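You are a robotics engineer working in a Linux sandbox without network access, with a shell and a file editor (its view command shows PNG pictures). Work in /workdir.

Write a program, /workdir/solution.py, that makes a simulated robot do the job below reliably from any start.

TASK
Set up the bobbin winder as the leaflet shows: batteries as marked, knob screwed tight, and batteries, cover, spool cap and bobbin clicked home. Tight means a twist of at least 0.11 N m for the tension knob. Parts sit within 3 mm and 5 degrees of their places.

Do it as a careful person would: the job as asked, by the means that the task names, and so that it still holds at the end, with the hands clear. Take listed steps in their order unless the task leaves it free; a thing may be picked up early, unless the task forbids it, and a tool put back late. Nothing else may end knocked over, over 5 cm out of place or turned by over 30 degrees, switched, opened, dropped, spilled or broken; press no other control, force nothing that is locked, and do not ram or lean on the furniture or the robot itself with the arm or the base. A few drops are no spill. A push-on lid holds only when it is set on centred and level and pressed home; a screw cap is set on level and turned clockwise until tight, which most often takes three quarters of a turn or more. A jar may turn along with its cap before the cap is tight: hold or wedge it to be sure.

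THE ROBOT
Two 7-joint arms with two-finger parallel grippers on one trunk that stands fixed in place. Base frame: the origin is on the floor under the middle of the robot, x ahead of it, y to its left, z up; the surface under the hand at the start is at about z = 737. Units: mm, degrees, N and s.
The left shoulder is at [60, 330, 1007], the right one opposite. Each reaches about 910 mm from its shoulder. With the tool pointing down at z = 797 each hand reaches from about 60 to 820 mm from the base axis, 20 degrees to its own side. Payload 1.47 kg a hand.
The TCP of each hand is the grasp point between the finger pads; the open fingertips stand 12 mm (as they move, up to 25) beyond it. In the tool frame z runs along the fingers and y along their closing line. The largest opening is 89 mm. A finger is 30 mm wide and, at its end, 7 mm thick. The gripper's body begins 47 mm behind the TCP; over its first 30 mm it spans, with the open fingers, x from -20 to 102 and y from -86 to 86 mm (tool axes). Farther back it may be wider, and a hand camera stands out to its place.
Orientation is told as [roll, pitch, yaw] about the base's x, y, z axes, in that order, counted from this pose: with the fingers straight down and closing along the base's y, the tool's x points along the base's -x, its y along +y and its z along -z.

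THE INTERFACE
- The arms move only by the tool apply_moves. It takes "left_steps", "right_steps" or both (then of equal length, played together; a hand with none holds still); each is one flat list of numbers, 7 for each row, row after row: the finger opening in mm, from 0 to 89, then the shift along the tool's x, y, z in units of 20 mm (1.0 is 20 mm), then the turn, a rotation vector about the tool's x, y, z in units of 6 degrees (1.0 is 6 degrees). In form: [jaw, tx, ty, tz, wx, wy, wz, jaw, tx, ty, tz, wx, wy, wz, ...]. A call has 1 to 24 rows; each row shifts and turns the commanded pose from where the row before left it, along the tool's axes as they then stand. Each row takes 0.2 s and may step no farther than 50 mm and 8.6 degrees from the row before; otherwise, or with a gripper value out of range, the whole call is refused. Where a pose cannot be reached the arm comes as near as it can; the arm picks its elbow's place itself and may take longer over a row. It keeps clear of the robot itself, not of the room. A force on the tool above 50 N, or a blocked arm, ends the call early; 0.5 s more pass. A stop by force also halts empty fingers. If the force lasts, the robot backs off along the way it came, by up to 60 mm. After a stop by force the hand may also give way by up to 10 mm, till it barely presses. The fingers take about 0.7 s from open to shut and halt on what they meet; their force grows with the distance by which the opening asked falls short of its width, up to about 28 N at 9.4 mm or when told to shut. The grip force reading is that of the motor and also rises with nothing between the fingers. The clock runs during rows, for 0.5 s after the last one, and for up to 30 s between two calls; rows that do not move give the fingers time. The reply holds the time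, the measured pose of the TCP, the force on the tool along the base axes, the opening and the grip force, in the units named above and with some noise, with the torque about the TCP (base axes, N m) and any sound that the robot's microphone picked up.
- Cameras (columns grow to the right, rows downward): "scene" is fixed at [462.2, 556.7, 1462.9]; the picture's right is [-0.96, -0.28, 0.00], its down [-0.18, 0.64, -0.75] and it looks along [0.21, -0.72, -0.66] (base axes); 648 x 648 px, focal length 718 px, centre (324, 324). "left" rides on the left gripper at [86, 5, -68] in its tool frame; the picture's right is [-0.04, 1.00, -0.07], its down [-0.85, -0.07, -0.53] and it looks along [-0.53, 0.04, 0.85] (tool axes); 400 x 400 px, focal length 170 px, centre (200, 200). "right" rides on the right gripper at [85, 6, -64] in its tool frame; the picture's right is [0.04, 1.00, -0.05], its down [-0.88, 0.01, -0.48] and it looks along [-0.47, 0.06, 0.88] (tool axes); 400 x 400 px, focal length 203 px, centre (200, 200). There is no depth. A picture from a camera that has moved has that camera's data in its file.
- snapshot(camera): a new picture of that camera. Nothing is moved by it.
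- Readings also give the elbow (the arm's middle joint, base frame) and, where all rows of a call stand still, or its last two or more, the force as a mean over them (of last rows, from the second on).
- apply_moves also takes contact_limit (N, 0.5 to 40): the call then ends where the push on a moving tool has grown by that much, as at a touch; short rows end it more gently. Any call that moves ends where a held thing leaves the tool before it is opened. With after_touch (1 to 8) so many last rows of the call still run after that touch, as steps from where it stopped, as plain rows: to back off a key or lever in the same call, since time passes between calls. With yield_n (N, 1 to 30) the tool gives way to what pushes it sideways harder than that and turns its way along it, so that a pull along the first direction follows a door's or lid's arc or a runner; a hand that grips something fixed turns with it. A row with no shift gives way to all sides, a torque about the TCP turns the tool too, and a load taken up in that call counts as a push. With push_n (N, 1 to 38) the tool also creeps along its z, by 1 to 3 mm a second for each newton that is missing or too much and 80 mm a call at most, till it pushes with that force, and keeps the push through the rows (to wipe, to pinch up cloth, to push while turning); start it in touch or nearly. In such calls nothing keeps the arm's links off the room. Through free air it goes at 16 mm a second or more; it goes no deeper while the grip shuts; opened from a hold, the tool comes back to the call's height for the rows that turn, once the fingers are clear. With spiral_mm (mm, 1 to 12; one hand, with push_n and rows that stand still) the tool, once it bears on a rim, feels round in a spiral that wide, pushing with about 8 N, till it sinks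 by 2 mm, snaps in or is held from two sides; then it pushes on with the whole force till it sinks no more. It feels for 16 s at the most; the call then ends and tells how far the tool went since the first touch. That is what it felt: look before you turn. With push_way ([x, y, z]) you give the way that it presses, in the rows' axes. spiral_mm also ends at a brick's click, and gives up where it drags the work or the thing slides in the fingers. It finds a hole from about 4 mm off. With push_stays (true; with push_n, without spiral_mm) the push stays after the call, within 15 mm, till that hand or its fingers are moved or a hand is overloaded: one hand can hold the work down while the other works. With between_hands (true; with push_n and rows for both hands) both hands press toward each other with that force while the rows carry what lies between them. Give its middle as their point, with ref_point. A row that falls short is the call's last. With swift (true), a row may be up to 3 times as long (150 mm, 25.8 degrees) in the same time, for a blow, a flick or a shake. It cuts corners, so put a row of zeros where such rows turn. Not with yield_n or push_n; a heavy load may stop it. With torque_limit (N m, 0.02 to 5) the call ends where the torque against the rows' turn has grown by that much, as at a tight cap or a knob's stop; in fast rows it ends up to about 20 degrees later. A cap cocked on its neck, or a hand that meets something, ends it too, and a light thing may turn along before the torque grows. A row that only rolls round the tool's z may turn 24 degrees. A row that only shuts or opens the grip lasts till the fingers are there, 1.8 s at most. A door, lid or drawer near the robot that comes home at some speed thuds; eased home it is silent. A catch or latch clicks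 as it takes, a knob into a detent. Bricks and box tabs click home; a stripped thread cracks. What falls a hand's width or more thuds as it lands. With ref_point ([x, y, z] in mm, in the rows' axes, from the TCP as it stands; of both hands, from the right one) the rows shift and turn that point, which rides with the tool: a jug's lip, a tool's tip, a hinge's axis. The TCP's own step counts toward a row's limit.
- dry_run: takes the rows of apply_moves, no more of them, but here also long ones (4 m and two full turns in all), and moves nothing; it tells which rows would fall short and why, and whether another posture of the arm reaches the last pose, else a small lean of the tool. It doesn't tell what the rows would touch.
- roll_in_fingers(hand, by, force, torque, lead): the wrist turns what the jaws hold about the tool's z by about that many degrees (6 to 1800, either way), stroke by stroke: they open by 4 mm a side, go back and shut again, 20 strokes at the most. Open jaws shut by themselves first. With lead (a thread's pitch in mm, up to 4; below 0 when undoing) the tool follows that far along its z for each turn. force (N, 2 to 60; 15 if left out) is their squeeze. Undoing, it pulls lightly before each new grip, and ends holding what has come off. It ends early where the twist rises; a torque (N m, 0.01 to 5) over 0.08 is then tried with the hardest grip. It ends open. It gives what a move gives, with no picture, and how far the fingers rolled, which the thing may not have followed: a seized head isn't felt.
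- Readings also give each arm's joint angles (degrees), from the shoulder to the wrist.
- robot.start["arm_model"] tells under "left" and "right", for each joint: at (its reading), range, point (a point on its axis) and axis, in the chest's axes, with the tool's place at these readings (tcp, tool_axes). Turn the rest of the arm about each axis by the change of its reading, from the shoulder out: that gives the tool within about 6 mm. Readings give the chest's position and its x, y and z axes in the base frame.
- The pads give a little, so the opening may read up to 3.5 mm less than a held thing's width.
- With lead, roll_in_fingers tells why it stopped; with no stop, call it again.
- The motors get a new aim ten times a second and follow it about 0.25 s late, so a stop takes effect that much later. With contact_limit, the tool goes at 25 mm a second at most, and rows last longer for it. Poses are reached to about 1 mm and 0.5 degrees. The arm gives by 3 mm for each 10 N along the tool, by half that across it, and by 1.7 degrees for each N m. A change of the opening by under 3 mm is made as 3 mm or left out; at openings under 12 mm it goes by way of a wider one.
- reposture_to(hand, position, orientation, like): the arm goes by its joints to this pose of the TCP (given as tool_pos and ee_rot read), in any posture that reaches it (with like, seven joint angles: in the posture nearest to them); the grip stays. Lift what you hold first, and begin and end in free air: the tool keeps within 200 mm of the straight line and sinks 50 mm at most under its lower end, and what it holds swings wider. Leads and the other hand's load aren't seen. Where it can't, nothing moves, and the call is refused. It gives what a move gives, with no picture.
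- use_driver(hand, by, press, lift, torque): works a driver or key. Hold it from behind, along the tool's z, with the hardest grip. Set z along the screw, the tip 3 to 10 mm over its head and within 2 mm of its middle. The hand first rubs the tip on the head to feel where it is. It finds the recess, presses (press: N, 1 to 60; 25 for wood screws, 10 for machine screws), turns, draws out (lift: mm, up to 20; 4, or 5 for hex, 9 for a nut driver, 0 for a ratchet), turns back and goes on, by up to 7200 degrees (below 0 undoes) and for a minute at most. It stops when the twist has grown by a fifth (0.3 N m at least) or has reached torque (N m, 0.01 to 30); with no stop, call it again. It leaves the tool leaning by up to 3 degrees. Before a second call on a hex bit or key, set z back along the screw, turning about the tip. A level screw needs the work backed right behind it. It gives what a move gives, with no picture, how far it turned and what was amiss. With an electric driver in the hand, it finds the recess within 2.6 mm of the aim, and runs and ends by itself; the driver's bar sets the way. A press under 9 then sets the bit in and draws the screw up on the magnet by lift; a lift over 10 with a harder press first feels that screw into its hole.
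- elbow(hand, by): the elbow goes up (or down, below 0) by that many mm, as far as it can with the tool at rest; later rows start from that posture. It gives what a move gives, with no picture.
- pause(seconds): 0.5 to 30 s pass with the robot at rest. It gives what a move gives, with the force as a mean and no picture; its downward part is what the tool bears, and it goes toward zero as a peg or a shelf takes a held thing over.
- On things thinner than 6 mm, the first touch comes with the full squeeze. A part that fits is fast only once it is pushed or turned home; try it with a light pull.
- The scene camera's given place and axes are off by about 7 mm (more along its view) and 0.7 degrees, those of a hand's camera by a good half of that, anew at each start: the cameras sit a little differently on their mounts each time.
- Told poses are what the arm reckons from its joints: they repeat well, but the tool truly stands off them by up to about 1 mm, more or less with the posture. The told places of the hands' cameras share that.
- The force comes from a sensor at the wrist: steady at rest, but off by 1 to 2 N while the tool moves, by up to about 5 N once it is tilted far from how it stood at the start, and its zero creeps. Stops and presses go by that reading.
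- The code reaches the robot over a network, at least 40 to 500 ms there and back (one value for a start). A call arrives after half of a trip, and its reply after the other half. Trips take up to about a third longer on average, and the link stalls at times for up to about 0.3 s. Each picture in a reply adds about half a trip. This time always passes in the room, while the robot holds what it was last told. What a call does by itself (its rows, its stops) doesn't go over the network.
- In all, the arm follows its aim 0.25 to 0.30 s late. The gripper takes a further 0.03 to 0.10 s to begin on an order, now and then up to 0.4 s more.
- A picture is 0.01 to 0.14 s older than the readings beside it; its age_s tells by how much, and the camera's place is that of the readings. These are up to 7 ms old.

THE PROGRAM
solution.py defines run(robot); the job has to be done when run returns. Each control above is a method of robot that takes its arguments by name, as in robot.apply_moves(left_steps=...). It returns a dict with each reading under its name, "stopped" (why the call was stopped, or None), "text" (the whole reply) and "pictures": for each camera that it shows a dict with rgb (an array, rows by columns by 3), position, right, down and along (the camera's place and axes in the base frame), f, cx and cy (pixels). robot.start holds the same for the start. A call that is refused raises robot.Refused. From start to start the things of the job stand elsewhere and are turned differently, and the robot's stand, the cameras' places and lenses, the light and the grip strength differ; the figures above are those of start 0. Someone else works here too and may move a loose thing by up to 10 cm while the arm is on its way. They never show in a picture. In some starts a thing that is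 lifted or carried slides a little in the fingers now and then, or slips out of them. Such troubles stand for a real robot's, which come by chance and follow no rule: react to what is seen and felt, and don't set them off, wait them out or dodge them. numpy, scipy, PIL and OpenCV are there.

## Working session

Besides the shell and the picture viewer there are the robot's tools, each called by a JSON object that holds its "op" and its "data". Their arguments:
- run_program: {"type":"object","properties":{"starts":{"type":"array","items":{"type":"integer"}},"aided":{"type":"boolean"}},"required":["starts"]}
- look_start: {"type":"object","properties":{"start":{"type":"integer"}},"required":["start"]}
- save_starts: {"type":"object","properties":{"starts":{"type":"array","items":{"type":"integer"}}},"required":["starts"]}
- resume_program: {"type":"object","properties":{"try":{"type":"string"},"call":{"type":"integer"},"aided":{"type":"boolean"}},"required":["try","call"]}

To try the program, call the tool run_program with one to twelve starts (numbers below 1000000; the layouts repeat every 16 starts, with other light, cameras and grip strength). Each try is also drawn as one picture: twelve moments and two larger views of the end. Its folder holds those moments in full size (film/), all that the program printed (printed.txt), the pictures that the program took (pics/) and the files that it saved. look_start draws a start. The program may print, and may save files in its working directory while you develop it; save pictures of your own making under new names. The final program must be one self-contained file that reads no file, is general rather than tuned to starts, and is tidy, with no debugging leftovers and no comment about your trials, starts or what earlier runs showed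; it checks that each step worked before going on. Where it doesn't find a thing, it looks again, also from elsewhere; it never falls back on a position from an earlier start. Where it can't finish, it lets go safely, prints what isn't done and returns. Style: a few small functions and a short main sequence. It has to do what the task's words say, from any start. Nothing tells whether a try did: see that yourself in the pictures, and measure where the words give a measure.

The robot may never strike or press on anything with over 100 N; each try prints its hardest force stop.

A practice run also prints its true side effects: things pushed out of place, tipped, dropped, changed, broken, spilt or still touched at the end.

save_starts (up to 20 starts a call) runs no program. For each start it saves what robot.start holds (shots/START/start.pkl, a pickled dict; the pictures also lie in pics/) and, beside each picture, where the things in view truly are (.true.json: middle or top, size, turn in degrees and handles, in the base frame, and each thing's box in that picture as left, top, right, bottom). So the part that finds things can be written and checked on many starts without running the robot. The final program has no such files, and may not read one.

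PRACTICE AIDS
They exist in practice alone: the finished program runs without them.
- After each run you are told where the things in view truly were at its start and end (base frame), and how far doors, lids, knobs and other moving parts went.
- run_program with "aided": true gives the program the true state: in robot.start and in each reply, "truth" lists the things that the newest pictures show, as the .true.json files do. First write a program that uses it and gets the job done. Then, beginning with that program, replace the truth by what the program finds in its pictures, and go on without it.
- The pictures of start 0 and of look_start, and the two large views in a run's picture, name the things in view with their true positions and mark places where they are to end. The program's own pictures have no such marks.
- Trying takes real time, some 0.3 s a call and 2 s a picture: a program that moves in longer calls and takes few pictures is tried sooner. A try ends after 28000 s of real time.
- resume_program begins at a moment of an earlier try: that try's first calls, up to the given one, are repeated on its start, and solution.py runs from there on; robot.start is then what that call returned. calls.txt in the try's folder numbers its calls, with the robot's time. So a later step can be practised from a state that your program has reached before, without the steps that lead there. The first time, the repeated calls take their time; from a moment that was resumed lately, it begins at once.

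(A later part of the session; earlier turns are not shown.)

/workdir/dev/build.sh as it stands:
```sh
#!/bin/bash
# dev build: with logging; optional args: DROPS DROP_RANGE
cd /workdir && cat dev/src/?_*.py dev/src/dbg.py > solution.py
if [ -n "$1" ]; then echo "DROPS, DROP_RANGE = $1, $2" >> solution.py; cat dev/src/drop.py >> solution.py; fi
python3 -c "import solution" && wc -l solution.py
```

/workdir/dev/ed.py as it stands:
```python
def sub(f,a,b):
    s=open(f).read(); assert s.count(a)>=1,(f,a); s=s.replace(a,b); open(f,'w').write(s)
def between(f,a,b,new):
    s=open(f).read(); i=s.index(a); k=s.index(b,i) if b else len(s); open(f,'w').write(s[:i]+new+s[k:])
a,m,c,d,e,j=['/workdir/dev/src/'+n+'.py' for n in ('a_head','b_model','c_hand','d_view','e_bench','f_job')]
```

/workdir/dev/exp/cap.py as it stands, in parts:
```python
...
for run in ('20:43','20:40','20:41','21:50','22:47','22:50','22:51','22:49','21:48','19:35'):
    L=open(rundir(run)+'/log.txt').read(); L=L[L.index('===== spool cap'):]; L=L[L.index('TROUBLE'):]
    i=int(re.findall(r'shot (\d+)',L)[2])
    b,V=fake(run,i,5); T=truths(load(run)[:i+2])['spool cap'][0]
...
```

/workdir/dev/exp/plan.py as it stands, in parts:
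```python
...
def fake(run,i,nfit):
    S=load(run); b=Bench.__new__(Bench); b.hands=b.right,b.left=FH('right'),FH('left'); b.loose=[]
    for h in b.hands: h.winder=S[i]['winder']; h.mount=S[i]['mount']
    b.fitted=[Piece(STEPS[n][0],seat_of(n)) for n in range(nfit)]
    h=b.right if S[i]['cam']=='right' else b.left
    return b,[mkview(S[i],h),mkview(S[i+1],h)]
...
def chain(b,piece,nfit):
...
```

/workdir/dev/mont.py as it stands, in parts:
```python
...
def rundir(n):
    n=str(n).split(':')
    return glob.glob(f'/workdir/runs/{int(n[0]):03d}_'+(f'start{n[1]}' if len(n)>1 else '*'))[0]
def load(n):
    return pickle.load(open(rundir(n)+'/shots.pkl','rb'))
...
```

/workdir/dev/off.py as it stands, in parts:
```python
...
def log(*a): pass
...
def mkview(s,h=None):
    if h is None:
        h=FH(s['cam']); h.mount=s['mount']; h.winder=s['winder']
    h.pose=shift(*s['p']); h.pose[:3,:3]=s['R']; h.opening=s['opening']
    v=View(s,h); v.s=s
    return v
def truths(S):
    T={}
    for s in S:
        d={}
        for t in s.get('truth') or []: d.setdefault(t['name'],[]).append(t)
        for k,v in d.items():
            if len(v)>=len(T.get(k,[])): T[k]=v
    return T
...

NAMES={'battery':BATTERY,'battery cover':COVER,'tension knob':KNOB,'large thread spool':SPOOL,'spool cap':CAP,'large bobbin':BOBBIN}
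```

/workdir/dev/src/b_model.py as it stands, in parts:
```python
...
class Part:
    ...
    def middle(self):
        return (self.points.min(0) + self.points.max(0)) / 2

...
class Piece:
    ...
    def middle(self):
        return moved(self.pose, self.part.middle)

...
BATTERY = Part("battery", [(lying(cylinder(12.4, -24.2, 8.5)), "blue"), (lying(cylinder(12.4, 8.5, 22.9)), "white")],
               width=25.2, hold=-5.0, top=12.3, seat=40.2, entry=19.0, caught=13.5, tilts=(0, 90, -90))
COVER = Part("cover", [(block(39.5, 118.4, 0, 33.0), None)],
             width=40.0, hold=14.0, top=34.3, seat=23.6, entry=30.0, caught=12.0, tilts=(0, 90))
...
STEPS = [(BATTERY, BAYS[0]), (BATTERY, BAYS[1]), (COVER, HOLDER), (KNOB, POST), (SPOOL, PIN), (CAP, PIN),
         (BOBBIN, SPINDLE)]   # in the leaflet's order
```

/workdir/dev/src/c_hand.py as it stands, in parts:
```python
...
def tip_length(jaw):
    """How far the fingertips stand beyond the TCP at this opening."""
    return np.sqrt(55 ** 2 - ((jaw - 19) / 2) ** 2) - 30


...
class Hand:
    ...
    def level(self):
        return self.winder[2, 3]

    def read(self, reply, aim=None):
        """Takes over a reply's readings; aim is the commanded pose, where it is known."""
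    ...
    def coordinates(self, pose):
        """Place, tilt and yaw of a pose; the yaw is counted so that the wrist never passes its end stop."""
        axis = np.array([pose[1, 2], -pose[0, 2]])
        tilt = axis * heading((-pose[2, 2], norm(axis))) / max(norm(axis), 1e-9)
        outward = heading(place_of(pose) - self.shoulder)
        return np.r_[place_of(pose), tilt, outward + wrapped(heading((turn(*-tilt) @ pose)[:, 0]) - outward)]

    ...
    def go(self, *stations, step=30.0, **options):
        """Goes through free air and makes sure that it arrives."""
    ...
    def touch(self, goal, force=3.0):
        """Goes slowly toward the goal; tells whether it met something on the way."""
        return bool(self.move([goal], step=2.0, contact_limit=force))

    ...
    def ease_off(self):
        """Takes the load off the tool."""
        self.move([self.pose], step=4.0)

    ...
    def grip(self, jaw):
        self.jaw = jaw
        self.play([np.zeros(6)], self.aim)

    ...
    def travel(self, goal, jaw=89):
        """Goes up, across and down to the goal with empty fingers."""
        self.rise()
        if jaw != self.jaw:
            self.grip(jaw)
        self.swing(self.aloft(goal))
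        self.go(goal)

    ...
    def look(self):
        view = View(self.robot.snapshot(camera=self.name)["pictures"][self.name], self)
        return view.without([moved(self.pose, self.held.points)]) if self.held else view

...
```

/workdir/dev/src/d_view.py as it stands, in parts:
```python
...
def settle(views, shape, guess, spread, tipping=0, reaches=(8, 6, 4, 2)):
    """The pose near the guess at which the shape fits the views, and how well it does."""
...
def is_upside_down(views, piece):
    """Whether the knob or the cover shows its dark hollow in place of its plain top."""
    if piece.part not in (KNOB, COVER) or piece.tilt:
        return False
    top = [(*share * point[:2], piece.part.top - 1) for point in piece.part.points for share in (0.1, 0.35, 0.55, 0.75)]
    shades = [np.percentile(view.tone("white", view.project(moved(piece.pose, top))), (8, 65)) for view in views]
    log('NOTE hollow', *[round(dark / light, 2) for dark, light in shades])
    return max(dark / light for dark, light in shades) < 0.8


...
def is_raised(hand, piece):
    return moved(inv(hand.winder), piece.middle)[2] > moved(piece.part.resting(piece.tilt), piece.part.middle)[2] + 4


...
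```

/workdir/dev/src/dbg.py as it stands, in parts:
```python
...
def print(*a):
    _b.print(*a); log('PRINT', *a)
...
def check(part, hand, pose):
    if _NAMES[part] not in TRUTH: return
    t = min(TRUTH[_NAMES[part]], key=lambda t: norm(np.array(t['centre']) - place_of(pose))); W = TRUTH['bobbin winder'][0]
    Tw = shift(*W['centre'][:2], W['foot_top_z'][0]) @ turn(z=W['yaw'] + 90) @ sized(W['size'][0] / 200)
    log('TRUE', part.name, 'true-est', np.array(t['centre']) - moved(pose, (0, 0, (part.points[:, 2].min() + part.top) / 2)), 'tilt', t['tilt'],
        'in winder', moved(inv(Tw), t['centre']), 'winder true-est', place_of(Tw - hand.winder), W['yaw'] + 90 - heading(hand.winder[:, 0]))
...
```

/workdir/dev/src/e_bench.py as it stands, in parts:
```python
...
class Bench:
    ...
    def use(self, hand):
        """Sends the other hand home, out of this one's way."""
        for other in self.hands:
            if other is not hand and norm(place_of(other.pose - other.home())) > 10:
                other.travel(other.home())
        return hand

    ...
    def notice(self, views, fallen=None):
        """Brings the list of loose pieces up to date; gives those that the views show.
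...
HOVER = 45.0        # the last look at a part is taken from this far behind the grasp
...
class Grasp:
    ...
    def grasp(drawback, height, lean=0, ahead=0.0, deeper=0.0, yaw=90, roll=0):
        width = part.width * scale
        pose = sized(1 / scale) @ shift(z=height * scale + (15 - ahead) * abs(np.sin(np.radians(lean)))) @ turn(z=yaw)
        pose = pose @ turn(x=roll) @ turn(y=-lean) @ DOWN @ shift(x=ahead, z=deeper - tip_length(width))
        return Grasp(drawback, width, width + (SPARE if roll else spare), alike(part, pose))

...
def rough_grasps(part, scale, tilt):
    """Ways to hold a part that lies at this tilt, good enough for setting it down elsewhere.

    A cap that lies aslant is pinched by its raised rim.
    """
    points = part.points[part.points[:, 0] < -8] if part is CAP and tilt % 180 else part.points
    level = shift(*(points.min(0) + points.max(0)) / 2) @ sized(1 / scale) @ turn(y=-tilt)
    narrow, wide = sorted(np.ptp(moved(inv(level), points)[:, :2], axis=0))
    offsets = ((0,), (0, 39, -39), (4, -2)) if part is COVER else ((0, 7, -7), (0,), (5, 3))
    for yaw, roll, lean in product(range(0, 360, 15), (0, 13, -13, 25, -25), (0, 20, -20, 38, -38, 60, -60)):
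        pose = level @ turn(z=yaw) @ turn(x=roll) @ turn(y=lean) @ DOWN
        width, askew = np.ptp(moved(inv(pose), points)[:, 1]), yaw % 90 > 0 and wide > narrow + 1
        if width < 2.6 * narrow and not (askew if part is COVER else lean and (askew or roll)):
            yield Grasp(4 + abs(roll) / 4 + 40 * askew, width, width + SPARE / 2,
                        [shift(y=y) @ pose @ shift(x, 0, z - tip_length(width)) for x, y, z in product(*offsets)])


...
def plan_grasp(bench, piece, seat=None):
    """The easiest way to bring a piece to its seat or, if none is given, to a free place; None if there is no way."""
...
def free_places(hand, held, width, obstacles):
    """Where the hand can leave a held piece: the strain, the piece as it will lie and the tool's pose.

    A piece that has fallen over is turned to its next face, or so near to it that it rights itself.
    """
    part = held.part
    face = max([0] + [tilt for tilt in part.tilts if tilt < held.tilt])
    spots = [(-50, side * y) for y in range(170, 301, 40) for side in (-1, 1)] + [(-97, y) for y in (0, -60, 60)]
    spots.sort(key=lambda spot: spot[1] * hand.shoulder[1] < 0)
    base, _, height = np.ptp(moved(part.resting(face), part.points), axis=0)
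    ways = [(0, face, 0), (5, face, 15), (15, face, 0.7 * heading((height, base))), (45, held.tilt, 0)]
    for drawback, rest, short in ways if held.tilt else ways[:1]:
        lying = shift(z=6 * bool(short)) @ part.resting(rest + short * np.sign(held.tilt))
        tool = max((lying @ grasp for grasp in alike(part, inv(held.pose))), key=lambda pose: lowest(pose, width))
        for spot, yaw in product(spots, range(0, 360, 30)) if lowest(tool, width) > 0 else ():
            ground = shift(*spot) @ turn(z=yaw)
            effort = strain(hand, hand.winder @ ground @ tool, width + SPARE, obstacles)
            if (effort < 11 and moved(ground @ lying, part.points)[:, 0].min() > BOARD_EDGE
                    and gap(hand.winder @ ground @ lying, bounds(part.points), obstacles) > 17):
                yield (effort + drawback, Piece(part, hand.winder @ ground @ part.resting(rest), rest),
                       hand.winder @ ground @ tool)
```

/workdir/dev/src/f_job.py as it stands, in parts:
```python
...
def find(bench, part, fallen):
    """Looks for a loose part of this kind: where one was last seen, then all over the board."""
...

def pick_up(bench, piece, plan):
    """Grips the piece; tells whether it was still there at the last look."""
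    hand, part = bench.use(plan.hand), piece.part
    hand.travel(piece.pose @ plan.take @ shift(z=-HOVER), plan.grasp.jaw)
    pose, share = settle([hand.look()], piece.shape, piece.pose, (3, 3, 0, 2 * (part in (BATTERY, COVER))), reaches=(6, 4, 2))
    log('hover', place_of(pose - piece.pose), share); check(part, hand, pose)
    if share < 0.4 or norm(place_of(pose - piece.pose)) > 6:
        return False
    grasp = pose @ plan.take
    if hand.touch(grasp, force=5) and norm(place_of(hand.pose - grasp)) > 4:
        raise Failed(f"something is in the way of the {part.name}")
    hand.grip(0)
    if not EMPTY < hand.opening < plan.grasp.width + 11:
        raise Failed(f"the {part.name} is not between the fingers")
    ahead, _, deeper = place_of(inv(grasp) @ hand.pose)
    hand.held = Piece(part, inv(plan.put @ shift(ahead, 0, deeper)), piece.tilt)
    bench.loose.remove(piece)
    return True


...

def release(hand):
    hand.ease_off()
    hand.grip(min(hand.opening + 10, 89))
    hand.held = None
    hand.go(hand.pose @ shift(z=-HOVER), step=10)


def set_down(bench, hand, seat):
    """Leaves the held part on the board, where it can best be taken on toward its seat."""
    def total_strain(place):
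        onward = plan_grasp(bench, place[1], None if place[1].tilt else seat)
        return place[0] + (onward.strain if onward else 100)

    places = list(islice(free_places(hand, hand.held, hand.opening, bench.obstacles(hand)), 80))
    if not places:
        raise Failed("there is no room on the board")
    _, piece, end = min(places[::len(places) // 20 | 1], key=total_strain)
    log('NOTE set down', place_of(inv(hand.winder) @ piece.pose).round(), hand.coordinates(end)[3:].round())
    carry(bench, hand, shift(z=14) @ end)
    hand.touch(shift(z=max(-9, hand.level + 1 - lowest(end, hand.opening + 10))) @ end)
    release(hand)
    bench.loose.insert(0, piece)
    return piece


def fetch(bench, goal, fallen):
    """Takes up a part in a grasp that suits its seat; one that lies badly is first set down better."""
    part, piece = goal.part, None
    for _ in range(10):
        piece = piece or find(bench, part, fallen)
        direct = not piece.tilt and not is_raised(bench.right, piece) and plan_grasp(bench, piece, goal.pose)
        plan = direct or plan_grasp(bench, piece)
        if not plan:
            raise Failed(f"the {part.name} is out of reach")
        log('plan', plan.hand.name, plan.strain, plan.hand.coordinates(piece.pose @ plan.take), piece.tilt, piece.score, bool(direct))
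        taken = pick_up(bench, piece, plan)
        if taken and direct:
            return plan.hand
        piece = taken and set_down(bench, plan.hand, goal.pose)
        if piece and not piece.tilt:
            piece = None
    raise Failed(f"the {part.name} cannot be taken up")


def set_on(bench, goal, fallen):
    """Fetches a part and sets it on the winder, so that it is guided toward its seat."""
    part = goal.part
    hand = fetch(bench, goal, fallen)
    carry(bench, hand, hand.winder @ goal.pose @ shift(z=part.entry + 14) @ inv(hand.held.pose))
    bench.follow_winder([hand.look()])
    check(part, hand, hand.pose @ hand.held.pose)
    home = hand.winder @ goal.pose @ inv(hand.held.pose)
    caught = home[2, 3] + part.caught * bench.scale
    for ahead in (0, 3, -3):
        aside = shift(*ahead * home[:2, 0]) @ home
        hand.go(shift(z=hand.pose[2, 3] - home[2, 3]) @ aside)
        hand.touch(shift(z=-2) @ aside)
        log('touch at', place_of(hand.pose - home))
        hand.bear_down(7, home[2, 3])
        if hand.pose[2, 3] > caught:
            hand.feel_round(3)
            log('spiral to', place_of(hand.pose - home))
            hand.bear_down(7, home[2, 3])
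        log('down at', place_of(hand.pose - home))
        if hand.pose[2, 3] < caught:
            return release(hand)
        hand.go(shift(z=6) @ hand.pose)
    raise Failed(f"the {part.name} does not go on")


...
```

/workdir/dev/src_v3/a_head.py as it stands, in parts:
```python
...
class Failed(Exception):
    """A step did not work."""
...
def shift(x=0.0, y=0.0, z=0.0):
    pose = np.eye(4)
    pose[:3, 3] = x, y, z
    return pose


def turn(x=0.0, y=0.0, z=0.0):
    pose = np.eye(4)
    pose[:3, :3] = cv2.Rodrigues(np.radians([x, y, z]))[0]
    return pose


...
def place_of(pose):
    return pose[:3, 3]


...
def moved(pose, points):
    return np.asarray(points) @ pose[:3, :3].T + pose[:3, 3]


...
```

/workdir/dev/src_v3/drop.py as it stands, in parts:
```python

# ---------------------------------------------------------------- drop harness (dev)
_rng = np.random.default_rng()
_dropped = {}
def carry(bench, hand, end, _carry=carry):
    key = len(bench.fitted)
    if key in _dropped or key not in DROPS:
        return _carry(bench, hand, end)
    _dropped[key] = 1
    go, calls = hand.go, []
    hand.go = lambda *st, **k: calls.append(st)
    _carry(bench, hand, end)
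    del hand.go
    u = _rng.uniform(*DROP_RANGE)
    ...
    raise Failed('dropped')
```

```bash
cd /workdir/dev && cat > /tmp/e6.py <<'EOF'
from ed import *
sub(d,'for dark, light in shades) < 0.8','for dark, light in shades) < 0.86')
sub(e,'(0, 39, -39), (4, -2))','(0, 35, -35, 52, -52), (4, -2))')
sub(e,'''        if width < 2.6 * narrow and not (askew if part is COVER else lean and (askew or roll)):
''','''        if width < 2.6 * narrow and not (askew if part is COVER else lean and (askew or roll)):
            tip = tip_length(width) + 12 * abs(np.tan(np.radians(lean))) * (part is COVER)
''')
sub(e,'shift(x, 0, z - tip_length(width))','shift(x, 0, z - tip)')
sub(e,'''    spots = [(-50, side * y) for y in range(170, 301, 40) for side in (-1, 1)] + [(-97, y) for y in (0, -60, 60)]''','''    spots = [(x, side * y) for x, y, side in product((-50, 30), range(170, 301, 40), (-1, 1))] + [(-102, 0)]''')
between(j,'def pick_up','    grasp = pose @','''def pick_up(bench, piece, plan, certain):
    """Grips the piece unless, with its place not yet certain, the last look misses it; tells whether it did."""
    hand, part = bench.use(plan.hand), piece.part
    hand.travel(piece.pose @ plan.take @ shift(z=-HOVER), plan.grasp.jaw)
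    spread = 3, 3, 0, 2 * (part in (BATTERY, COVER))
    pose, share = settle([hand.look()], piece.shape, piece.pose, spread, reaches=(6, 4, 2))
    log('hover', place_of(pose - piece.pose), share); check(part, hand, pose)
    if share < 0.4 or norm(place_of(pose - piece.pose)) > 6:
        if not certain:
            return False
        pose = piece.pose
''')
between(j,'def release','def set_down','''def release(hand):
    """Lets go and backs off; a finger that lies under the part is first drawn out level."""
    hand.ease_off()
    hand.grip(min(hand.opening + 10, 89))
    hand.held = None
    if abs(hand.pose[2, 1]) > 0.6:
        hand.touch(shift(*-40 * hand.pose[:2, 2]) @ hand.pose)
    hand.go(hand.pose @ shift(z=-HOVER), step=10)


''')
sub(j,'''    if not places:
''','''    if not places:
        hand.touch(shift(z=hand.level - hand.pose[2, 3]) @ hand.pose)
        release(hand)
''')
between(j,'def fetch','def set_on','''def fetch(bench, goal, fallen):
    """Takes up a part in a grasp that suits its seat; one that lies badly is first set down better."""
    part = goal.part
    piece, certain = find(bench, part, fallen), False
    for _ in range(8):
        direct = not piece.tilt and not is_raised(bench.right, piece) and plan_grasp(bench, piece, goal.pose)
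        plan = direct or plan_grasp(bench, piece)
        if not plan:
            raise Failed(f"the {part.name} is out of reach")
        log('plan', plan.hand.name, plan.strain, plan.hand.coordinates(piece.pose @ plan.take), piece.tilt, piece.score, bool(direct))
        taken = pick_up(bench, piece, plan, certain)
        if taken and direct:
            return plan.hand
        expected = set_down(bench, plan.hand, goal.pose) if taken else piece
        piece = find(bench, part, fallen)
        certain = norm(piece.middle - expected.middle) < 2
        if piece.tilt == expected.tilt == 90 and piece.pose[:, 2] @ expected.pose[:, 2] < 0:
            piece.pose = piece.pose @ shift(*part.middle) @ turn(x=180) @ shift(*-part.middle)   # both ends look alike
    raise Failed(f"the {part.name} cannot be taken up")


''')
EOF
PYTHONPATH=. python3 /tmp/e6.py; cat > exp/cov.py <<'EOF'
from plan import *
import re
for run in ('23:52','23:53','23:54','23:55','23:56','18:21'):
    L=open(rundir(run)+'/log.txt').read(); L=L[L.index('===== cover'):]; L=L[L.index('TROUBLE'):]
    i=int(re.findall(r'shot (\d+)',L)[2])
    b,V=fake(run,i,2); T=truths(load(run)[:i+2])['battery cover'][0]
    P=[p for p in b.notice(V,COVER) if p.part is COVER]; p=P[0]
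    print(run,T['centre'],T['tilt'],[(p.middle.round(1),p.tilt,round(float(p.score),2)) for p in P])
    chain(b,p,2)
EOF
cd exp; python3 cov.py
```

```text
23:52 [801.0, 182.0, 756.0] 180 [(array([800.2, 181.3, 755.8]), 180, 0.97)]
   left 24.8 w 46 take roll -25 lean 0 put roll 50 lean 0 10.9 90 sec 11.3
   left 26.1 w 31 take roll 0 lean 0 put roll 55 lean 0 21.4 0 sec 3.1
   direct
23:53 [831.0, 25.0, 773.0] 180 [(array([831.3,  26.7, 772.2]), 180, 0.94)]
   left 37.1 w 48 take roll -13 lean 37 put roll 49 lean 24 21.9 90 sec 10.6
   left 24.4 w 49 take roll -25 lean 0 put roll 50 lean 0 10.9 0 sec 2.0
   direct
23:54 [816.0, 31.0, 758.0] 180 [(array([815.8,  31. , 757.7]), 180, 0.82)]
   left 25.3 w 49 take roll -25 lean 0 put roll 50 lean 0 10.8 90 sec 12.6
   left 26.1 w 33 take roll 0 lean 0 put roll 55 lean 0 21.4 0 sec 3.6
   direct
23:55 [749.0, 40.0, 773.0] 180 [(array([748.3,  40.9, 772.7]), 180, 0.85)]
   left 25.7 w 49 take roll 25 lean 18 put roll -50 lean 13 11.0 90 sec 12.8
   left 26.6 w 33 take roll 0 lean 0 put roll -55 lean 0 21.3 0 sec 8.1
   direct
23:56 [803.0, 37.0, 760.0] 90 [(array([801.7,  36.2, 759.8]), 90, 0.9)]
   left 35.1 w 42 take roll -13 lean 37 put roll 42 lean 27 21.2 0 sec 1.9
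   direct
18:21 [831.0, 22.0, 773.0] 0 [(array([830.9,  22. , 772.8]), 0, 0.98)]
   left 22.0 w 48 take roll -13 lean 37 put roll -13 lean 37 4.7 0 sec 2.1
   direct
```

```bash
cd /workdir; dev/build.sh "(2,)" "(0.62,0.95)"
```

```text
1298 solution.py
```

{"op": "run_program", "data": {"starts": [52,53,54,55,56], "aided": true}}

```text
start 52: the program ran to its end; ended at 1023 s after 531 calls; force stops 0; side effects: none; picture: runs/024_start52/film.png
truly, at the start (base frame, mm): large thread spool middle [743.0, -180.0, 766.0], turned 168.0 degrees; battery middle [702.0, 223.0, 752.0], turned 175.0 degrees; battery middle [709.0, 306.0, 752.0], turned -5.0 degrees; battery cover middle [803.0, 251.0, 756.0], turned 12.0 degrees; tension knob middle [640.0, -157.0, 749.0], turned -26.0 degrees; spool cap middle [723.0, -231.0, 748.0], turned 100.0 degrees; large bobbin middle [608.0, -206.0, 745.0], turned -135.0 degrees; orange thread reel middle [534.0, 772.0, 749.0], turned -95.0 degrees; case middle [743.0, 778.0, 757.0], turned -95.0 degrees
truly, at the end (base frame, mm): large thread spool middle [640.0, 99.0, 790.0], turned -169.0 degrees; battery cover middle [694.0, 29.0, 779.0], turned 85.0 degrees; tension knob middle [633.0, 37.0, 781.0], turned 12.0 degrees; spool cap middle [641.0, 99.0, 823.0], turned 124.0 degrees; large bobbin middle [631.0, -25.0, 782.0], turned -121.0 degrees; bobbin winder middle [664.0, 32.0, 783.0], turned -95.0 degrees; pattern binder middle [847.0, -510.0, 890.0], turned -105.0 degrees; green-edged project board middle [684.0, 30.0, 737.0], turned -95.0 degrees

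start 53: the program ran to its end; ended at 959 s after 526 calls; force stops 0; side effects: none; picture: runs/024_start53/film.png
truly, at the start (base frame, mm): large thread spool middle [760.0, -229.0, 783.0], turned -113.0 degrees; battery middle [755.0, 165.0, 768.0], turned 172.0 degrees; battery middle [767.0, 249.0, 768.0], turned -8.0 degrees; battery cover middle [869.0, 185.0, 773.0], turned -80.0 degrees; tension knob middle [661.0, -207.0, 764.0], turned 58.0 degrees; spool cap middle [766.0, -302.0, 764.0], turned 76.0 degrees; large bobbin middle [639.0, -282.0, 761.0], turned -62.0 degrees; orange thread reel middle [611.0, 717.0, 764.0], turned -98.0 degrees; bobbin winder middle [708.0, -28.0, 803.0], turned -98.0 degrees
truly, at the end (base frame, mm): large thread spool middle [685.0, 49.0, 810.0], turned -81.0 degrees; battery cover middle [741.0, -32.0, 798.0], turned 82.0 degrees; tension knob middle [674.0, -20.0, 801.0], turned 90.0 degrees; spool cap middle [685.0, 48.0, 848.0], turned 117.0 degrees; large bobbin middle [669.0, -89.0, 802.0], turned -51.0 degrees; bobbin winder middle [708.0, -28.0, 803.0], turned -98.0 degrees

start 54: the program ran to its end; ended at 1273 s after 579 calls; force stops 0; side effects: none; picture: runs/024_start54/film.png
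truly, at the start (base frame, mm): large thread spool middle [739.0, -205.0, 768.0], turned 166.0 degrees; battery middle [714.0, 196.0, 754.0], turned -9.0 degrees; battery middle [725.0, 279.0, 754.0], turned -7.0 degrees; battery cover middle [821.0, 219.0, 758.0], turned 68.0 degrees; tension knob middle [617.0, -185.0, 750.0], turned -142.0 degrees; spool cap middle [712.0, -291.0, 749.0], turned -61.0 degrees; large bobbin middle [608.0, -265.0, 746.0], turned -20.0 degrees; orange thread reel middle [566.0, 749.0, 750.0], turned -97.0 degrees; bobbin winder middle [671.0, 5.0, 787.0], turned -97.0 degrees
truly, at the end (base frame, mm): large thread spool middle [650.0, 77.0, 793.0], turned -161.0 degrees; battery cover middle [703.0, 2.0, 782.0], turned 83.0 degrees; tension knob middle [639.0, 13.0, 784.0], turned 80.0 degrees; spool cap middle [649.0, 78.0, 829.0], turned -29.0 degrees; large bobbin middle [634.0, -53.0, 786.0], turned -13.0 degrees; bobbin winder middle [672.0, 6.0, 787.0], turned -97.0 degrees; pattern binder middle [851.0, -538.0, 882.0], turned -90.0 degrees

start 55: the program ran to its end; ended at 1200 s after 515 calls; force stops 0; side effects: none; picture: runs/024_start55/film.png
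truly, at the start (base frame, mm): large thread spool middle [722.0, -263.0, 783.0], turned 56.0 degrees; battery middle [656.0, 153.0, 769.0], turned 1.0 degrees; battery middle [655.0, 241.0, 769.0], turned 1.0 degrees; battery cover middle [736.0, 213.0, 773.0], turned -107.0 degrees; tension knob middle [640.0, -227.0, 765.0], turned 174.0 degrees; spool cap middle [734.0, -352.0, 765.0], turned 122.0 degrees; large bobbin middle [654.0, -309.0, 762.0], turned 3.0 degrees; orange thread reel middle [432.0, 672.0, 766.0], turned -89.0 degrees; case middle [640.0, 699.0, 773.0], turned -89.0 degrees; bobbin winder middle [640.0, -51.0, 802.0], turned -89.0 degrees
truly, at the end (base frame, mm): battery cover middle [672.0, -51.0, 796.0], turned 90.0 degrees; tension knob middle [608.0, -48.0, 799.0], turned 64.0 degrees; bobbin winder middle [641.0, -51.0, 802.0], turned -90.0 degrees; green-edged project board middle [659.0, -51.0, 754.0], turned -89.0 degrees

start 56: the program ran to its end; ended at 1196 s after 611 calls; force stops 0; side effects: none; picture: runs/024_start56/film.png
truly, at the start (base frame, mm): large thread spool middle [754.0, -207.0, 767.0], turned 102.0 degrees; battery middle [747.0, 181.0, 753.0], turned -8.0 degrees; battery middle [760.0, 264.0, 753.0], turned -10.0 degrees; battery cover middle [847.0, 195.0, 757.0], turned -95.0 degrees; tension knob middle [643.0, -194.0, 749.0], turned -21.0 degrees; spool cap middle [728.0, -288.0, 748.0], turned -179.0 degrees; large bobbin middle [637.0, -259.0, 745.0], turned 14.0 degrees; orange thread reel middle [616.0, 737.0, 750.0], turned -99.0 degrees
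truly, at the end (base frame, mm): large thread spool middle [676.0, 65.0, 794.0], turned 125.0 degrees; battery cover middle [729.0, -16.0, 782.0], turned 81.0 degrees; tension knob middle [663.0, -2.0, 784.0], turned 123.0 degrees; spool cap middle [676.0, 65.0, 831.0], turned -146.0 degrees; large bobbin middle [656.0, -69.0, 786.0], turned 23.0 degrees; bobbin winder middle [697.0, -10.0, 787.0], turned -99.0 degrees
```

```bash
cd /workdir && python3 dev/summ.py 24 52 53 54 55 56 | grep "^start\|^  cove\|<!" | sed 's/hollow /H/g' | cut -c1-600
```

```text
start52 
  cove L6 <drop 0.89 [41, 25, 85]> <! dropped> @[117,53,17]t180 <H0.73 0.75> <H0.71 0.64> L32 <set down [-64, 218, 20] [-29, -40, 54]> L28 T[1.9,2.5,0.3] <set down [-50, 210, 0] [-5, -55, -96]> <H0.94 0.94> L4 t1.3 d1.1 *snap p-0.3 
start53 
  cove L17 <drop 0.91 [39, 17, 98]> <! dropped> @[125,19,17]t180 <H0.71 0.79> <H0.66 0.8> R36 <set down [22, 156, 20] [23, -47, -48]> L27 <set down [-50, 250, 0] [44, -33, -37]> <H0.97 0.97> L14 t1.6 d1.4 @[32,1,42]t0 *snap p-0.6 
start54 
  batt L7 <! row 5 (left hand): SLIP; the commanded pos> @[19,195,13]t0 L7 T[-0.3,2.6,-0.8] t9.3 d9.3 *snap p-0.2 
  cove L14 <drop 0.91 [39, 18, 85]> <! dropped> @[128,25,17]t180 <H0.7 0.75> <H0.62 0.78> L26 h0.55 <set down [-50, 226, 20] [-50, 6, -7]> L26 T[3.0,0.1,0.9] <set down [-50, 170, 0] [-55, 7, -7]> <H0.95 0.93> L5 t19.9 d-0.1 *snap p-0.5 
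  knob R2 <! row 6 (right hand): SLIP; the commanded po> @[-30,-195,9]t0 <H0.98 0.97> <H0.95 0.95> <H0.9 0.92> <! the tension knob is out of reach> @[-30,-195,9]t0 <H0.98 0.97> <H0.96 0.96> R2 t5.9 d5.9 p5.7 k2.9 k1.5 k1.1 p-0.4 
start55 
  cove L6 <drop 0.92 [36, 20, 83]> <! dropped> @[106,71,17]t180 <H0.69 0.67> <H0.55 0.68> <H0.74 0.59> L32 <set down [-58, 156, 20] [30, -42, -38]> L27 <set down [-50, 250, 0] [48, -27, -29]> <H0.97 0.94> L5 t0.9 d0.7 *snap p-1.0 
  spoo R2 <! row 7 (right hand): SLIP; the commanded po> @[83,-215,27]t0 R2 t-0.2 d-0.2 p-0.2 
start56 
  cove L14 <drop 0.89 [39, 22, 83]> <! dropped> @[122,69,16]t180 <H0.73 0.69> L36 <set down [-42, 224, 20] [-59, -6, -22]> <! row 5 (left hand): SLIP; the commanded pos> @[123,69,16]t180 <H0.72 0.72> L35 <set down [-42, 224, 20] [-59, -6, -22]> L25 T[2.9,-1.0,2.5] <set down [-50, 170, 0] [-49, 9, -10]> <H0.97 0.96> L14 T[2.6,1.0,2.1] T[-0.0,3.2,2.5] t21.8 d-0.0 *snap p-0.2 
```

```bash
cd /workdir/dev/exp && cat > false.py <<'EOF'
from plan import *
import re, collections
from multiprocessing import Pool
def one(run):
    out=[]; S=load(run); L=open(rundir(run)+'/log.txt').read().split('=====')
    for n,sec in enumerate(L):
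        # views of the winder with n parts on it
        if n==0: pairs=[(1,4),(5,8)]
        else:
            m=re.findall(r'shot (\d+)[^\n]*\nwinder[^\n]*\nseated',sec)
            if not m or n>6 or n==len(L)-1: continue
            pairs=[(int(m[-1])-1,int(m[-1]))]
        for i,k in pairs:
            b,V=fake(run,i,n); h=V[0].hand
            if n==0:
                s=[s for s in S[9:] if s['cam']==h.name][0]; h.winder,h.mount=s['winder'],s['mount']
            V=[mkview(S[i],h),mkview(S[k],h)]; part=STEPS[n][0]
            P=[p for p in b.notice(V,part) if p.part is part and is_raised(h,p)]
            out.append((n,run,[(round(float(p.score),2),*moved(inv(h.winder),p.middle).round().astype(int).tolist(),p.tilt) for p in P]))
    return out
runs=[f'{int(d[-2:])}:{d2}' for d,d2 in (re.findall(r'(\d+)_start(\d+)',x)[0] for x in glob.glob('/workdir/runs/019*')+glob.glob('/workdir/runs/02[0234]*'))]
R=collections.defaultdict(list)
for o in Pool(4).map(one,runs):
    for n,run,P in o: R[n].append((P[0] if P else (0,),run))
for n in sorted(R): print(STEPS[n][0].name,len(R[n]),sum(p[0]>0 for p,_ in R[n]),[x for x in sorted(R[n],reverse=True)[:5] if x[0][0]])
EOF
nproc; time python3 false.py
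```

```text
2
battery 60 0 []
battery 30 0 []
cover 30 0 []
tension knob 25 0 []
spool 24 0 []
spool cap 24 0 []
bobbin 18 0 []
real	6m35.138s
user	12m47.082s
sys	0m4.329s
```

```bash
cd /workdir && awk '/===== tension/{f=1} f' runs/024_start54/log.txt | grep -v "^#[0-9]* t" | sed -n 1,22p | cut -c1-260
```

```text
===== tension knob
#316 shot 47 right look_at<look_twice
#319 shot 48 right look_at<look_twice
loose ('n knob', 617, -185, 0, 0.99) ('ol cap', 713, -290, 0, 0.95) ('spool', 739, -204, 0, 0.91) ('bobbin', 608, -265, 0, 0.91) 4
plan right 2.13 [616.88, -185.49, 768.92, 0.0, -0.0, 16.96] 0 0.99 True
#323 shot 49 right pick_up<fetch
hover [-0.21, 0.23, -0.0] 0.91
TRUE tension knob true-est [0.33, 0.26, 0.17] tilt 0 in winder [-30.44, -195.16, 9.0] winder true-est [-0.13, -0.47, -0.02] 0.0
TROUBLE stopped in row 6 (right hand): the held thing left the tool; the commanded pose is now the measured one
#332 shot 50 right look_at<look_twice
#335 shot 51 right look_at<look_twice
winder [671.33, 5.31, 741.02] -7.02 moved [0.2, -0.16, 0.0] 0.99
seated [1.67, 0.66, 4.9] 0.15
TRUE tension knob true-est [-21.89, -197.21, -34.66] tilt 0 in winder [-30.44, -195.16, 9.0] winder true-est [-0.33, -0.31, -0.02] 0.02
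NOTE hollow 0.98 0.97
loose ('n knob', 618, -185, 0, 0.74) ('bobbin', 609, -266, 0, 0.74) ('spool', 740, -205, 0, 0.7) ('ol cap', 714, -291, 0, 0.66) 4
#338 shot 52 right look_at<look_twice
#341 shot 53 right look_at<look_twice
NOTE hollow 0.95 0.95
NOTE hollow 0.9 0.92
loose ('n knob', 617, -185, 0, 0.99) ('ol cap', 713, -290, 0, 0.95) ('bobbin', 608, -265, 0, 0.91) ('spool', 739, -204, 0, 0.91) ('n knob', 690, -53, 0, 0.6) 5
TROUBLE the tension knob is out of reach
```

```bash
cd /workdir && ls dev/src && cat dev/build.sh && wc -l dev/src/*
```

```text
a_head.py
b_model.py
c_hand.py
d_view.py
dbg.py
drop.py
e_bench.py
f_job.py
#!/bin/bash
# dev build: with logging; optional args: DROPS DROP_RANGE
cd /workdir && cat dev/src/?_*.py dev/src/dbg.py > solution.py
if [ -n "$1" ]; then echo "DROPS, DROP_RANGE = $1, $2" >> solution.py; cat dev/src/drop.py >> solution.py; fi
python3 -c "import solution" && wc -l solution.py
   65 dev/src/a_head.py
  102 dev/src/b_model.py
  230 dev/src/c_hand.py
  264 dev/src/d_view.py
   69 dev/src/dbg.py
   20 dev/src/drop.py
  251 dev/src/e_bench.py
  296 dev/src/f_job.py
 1297 total
```

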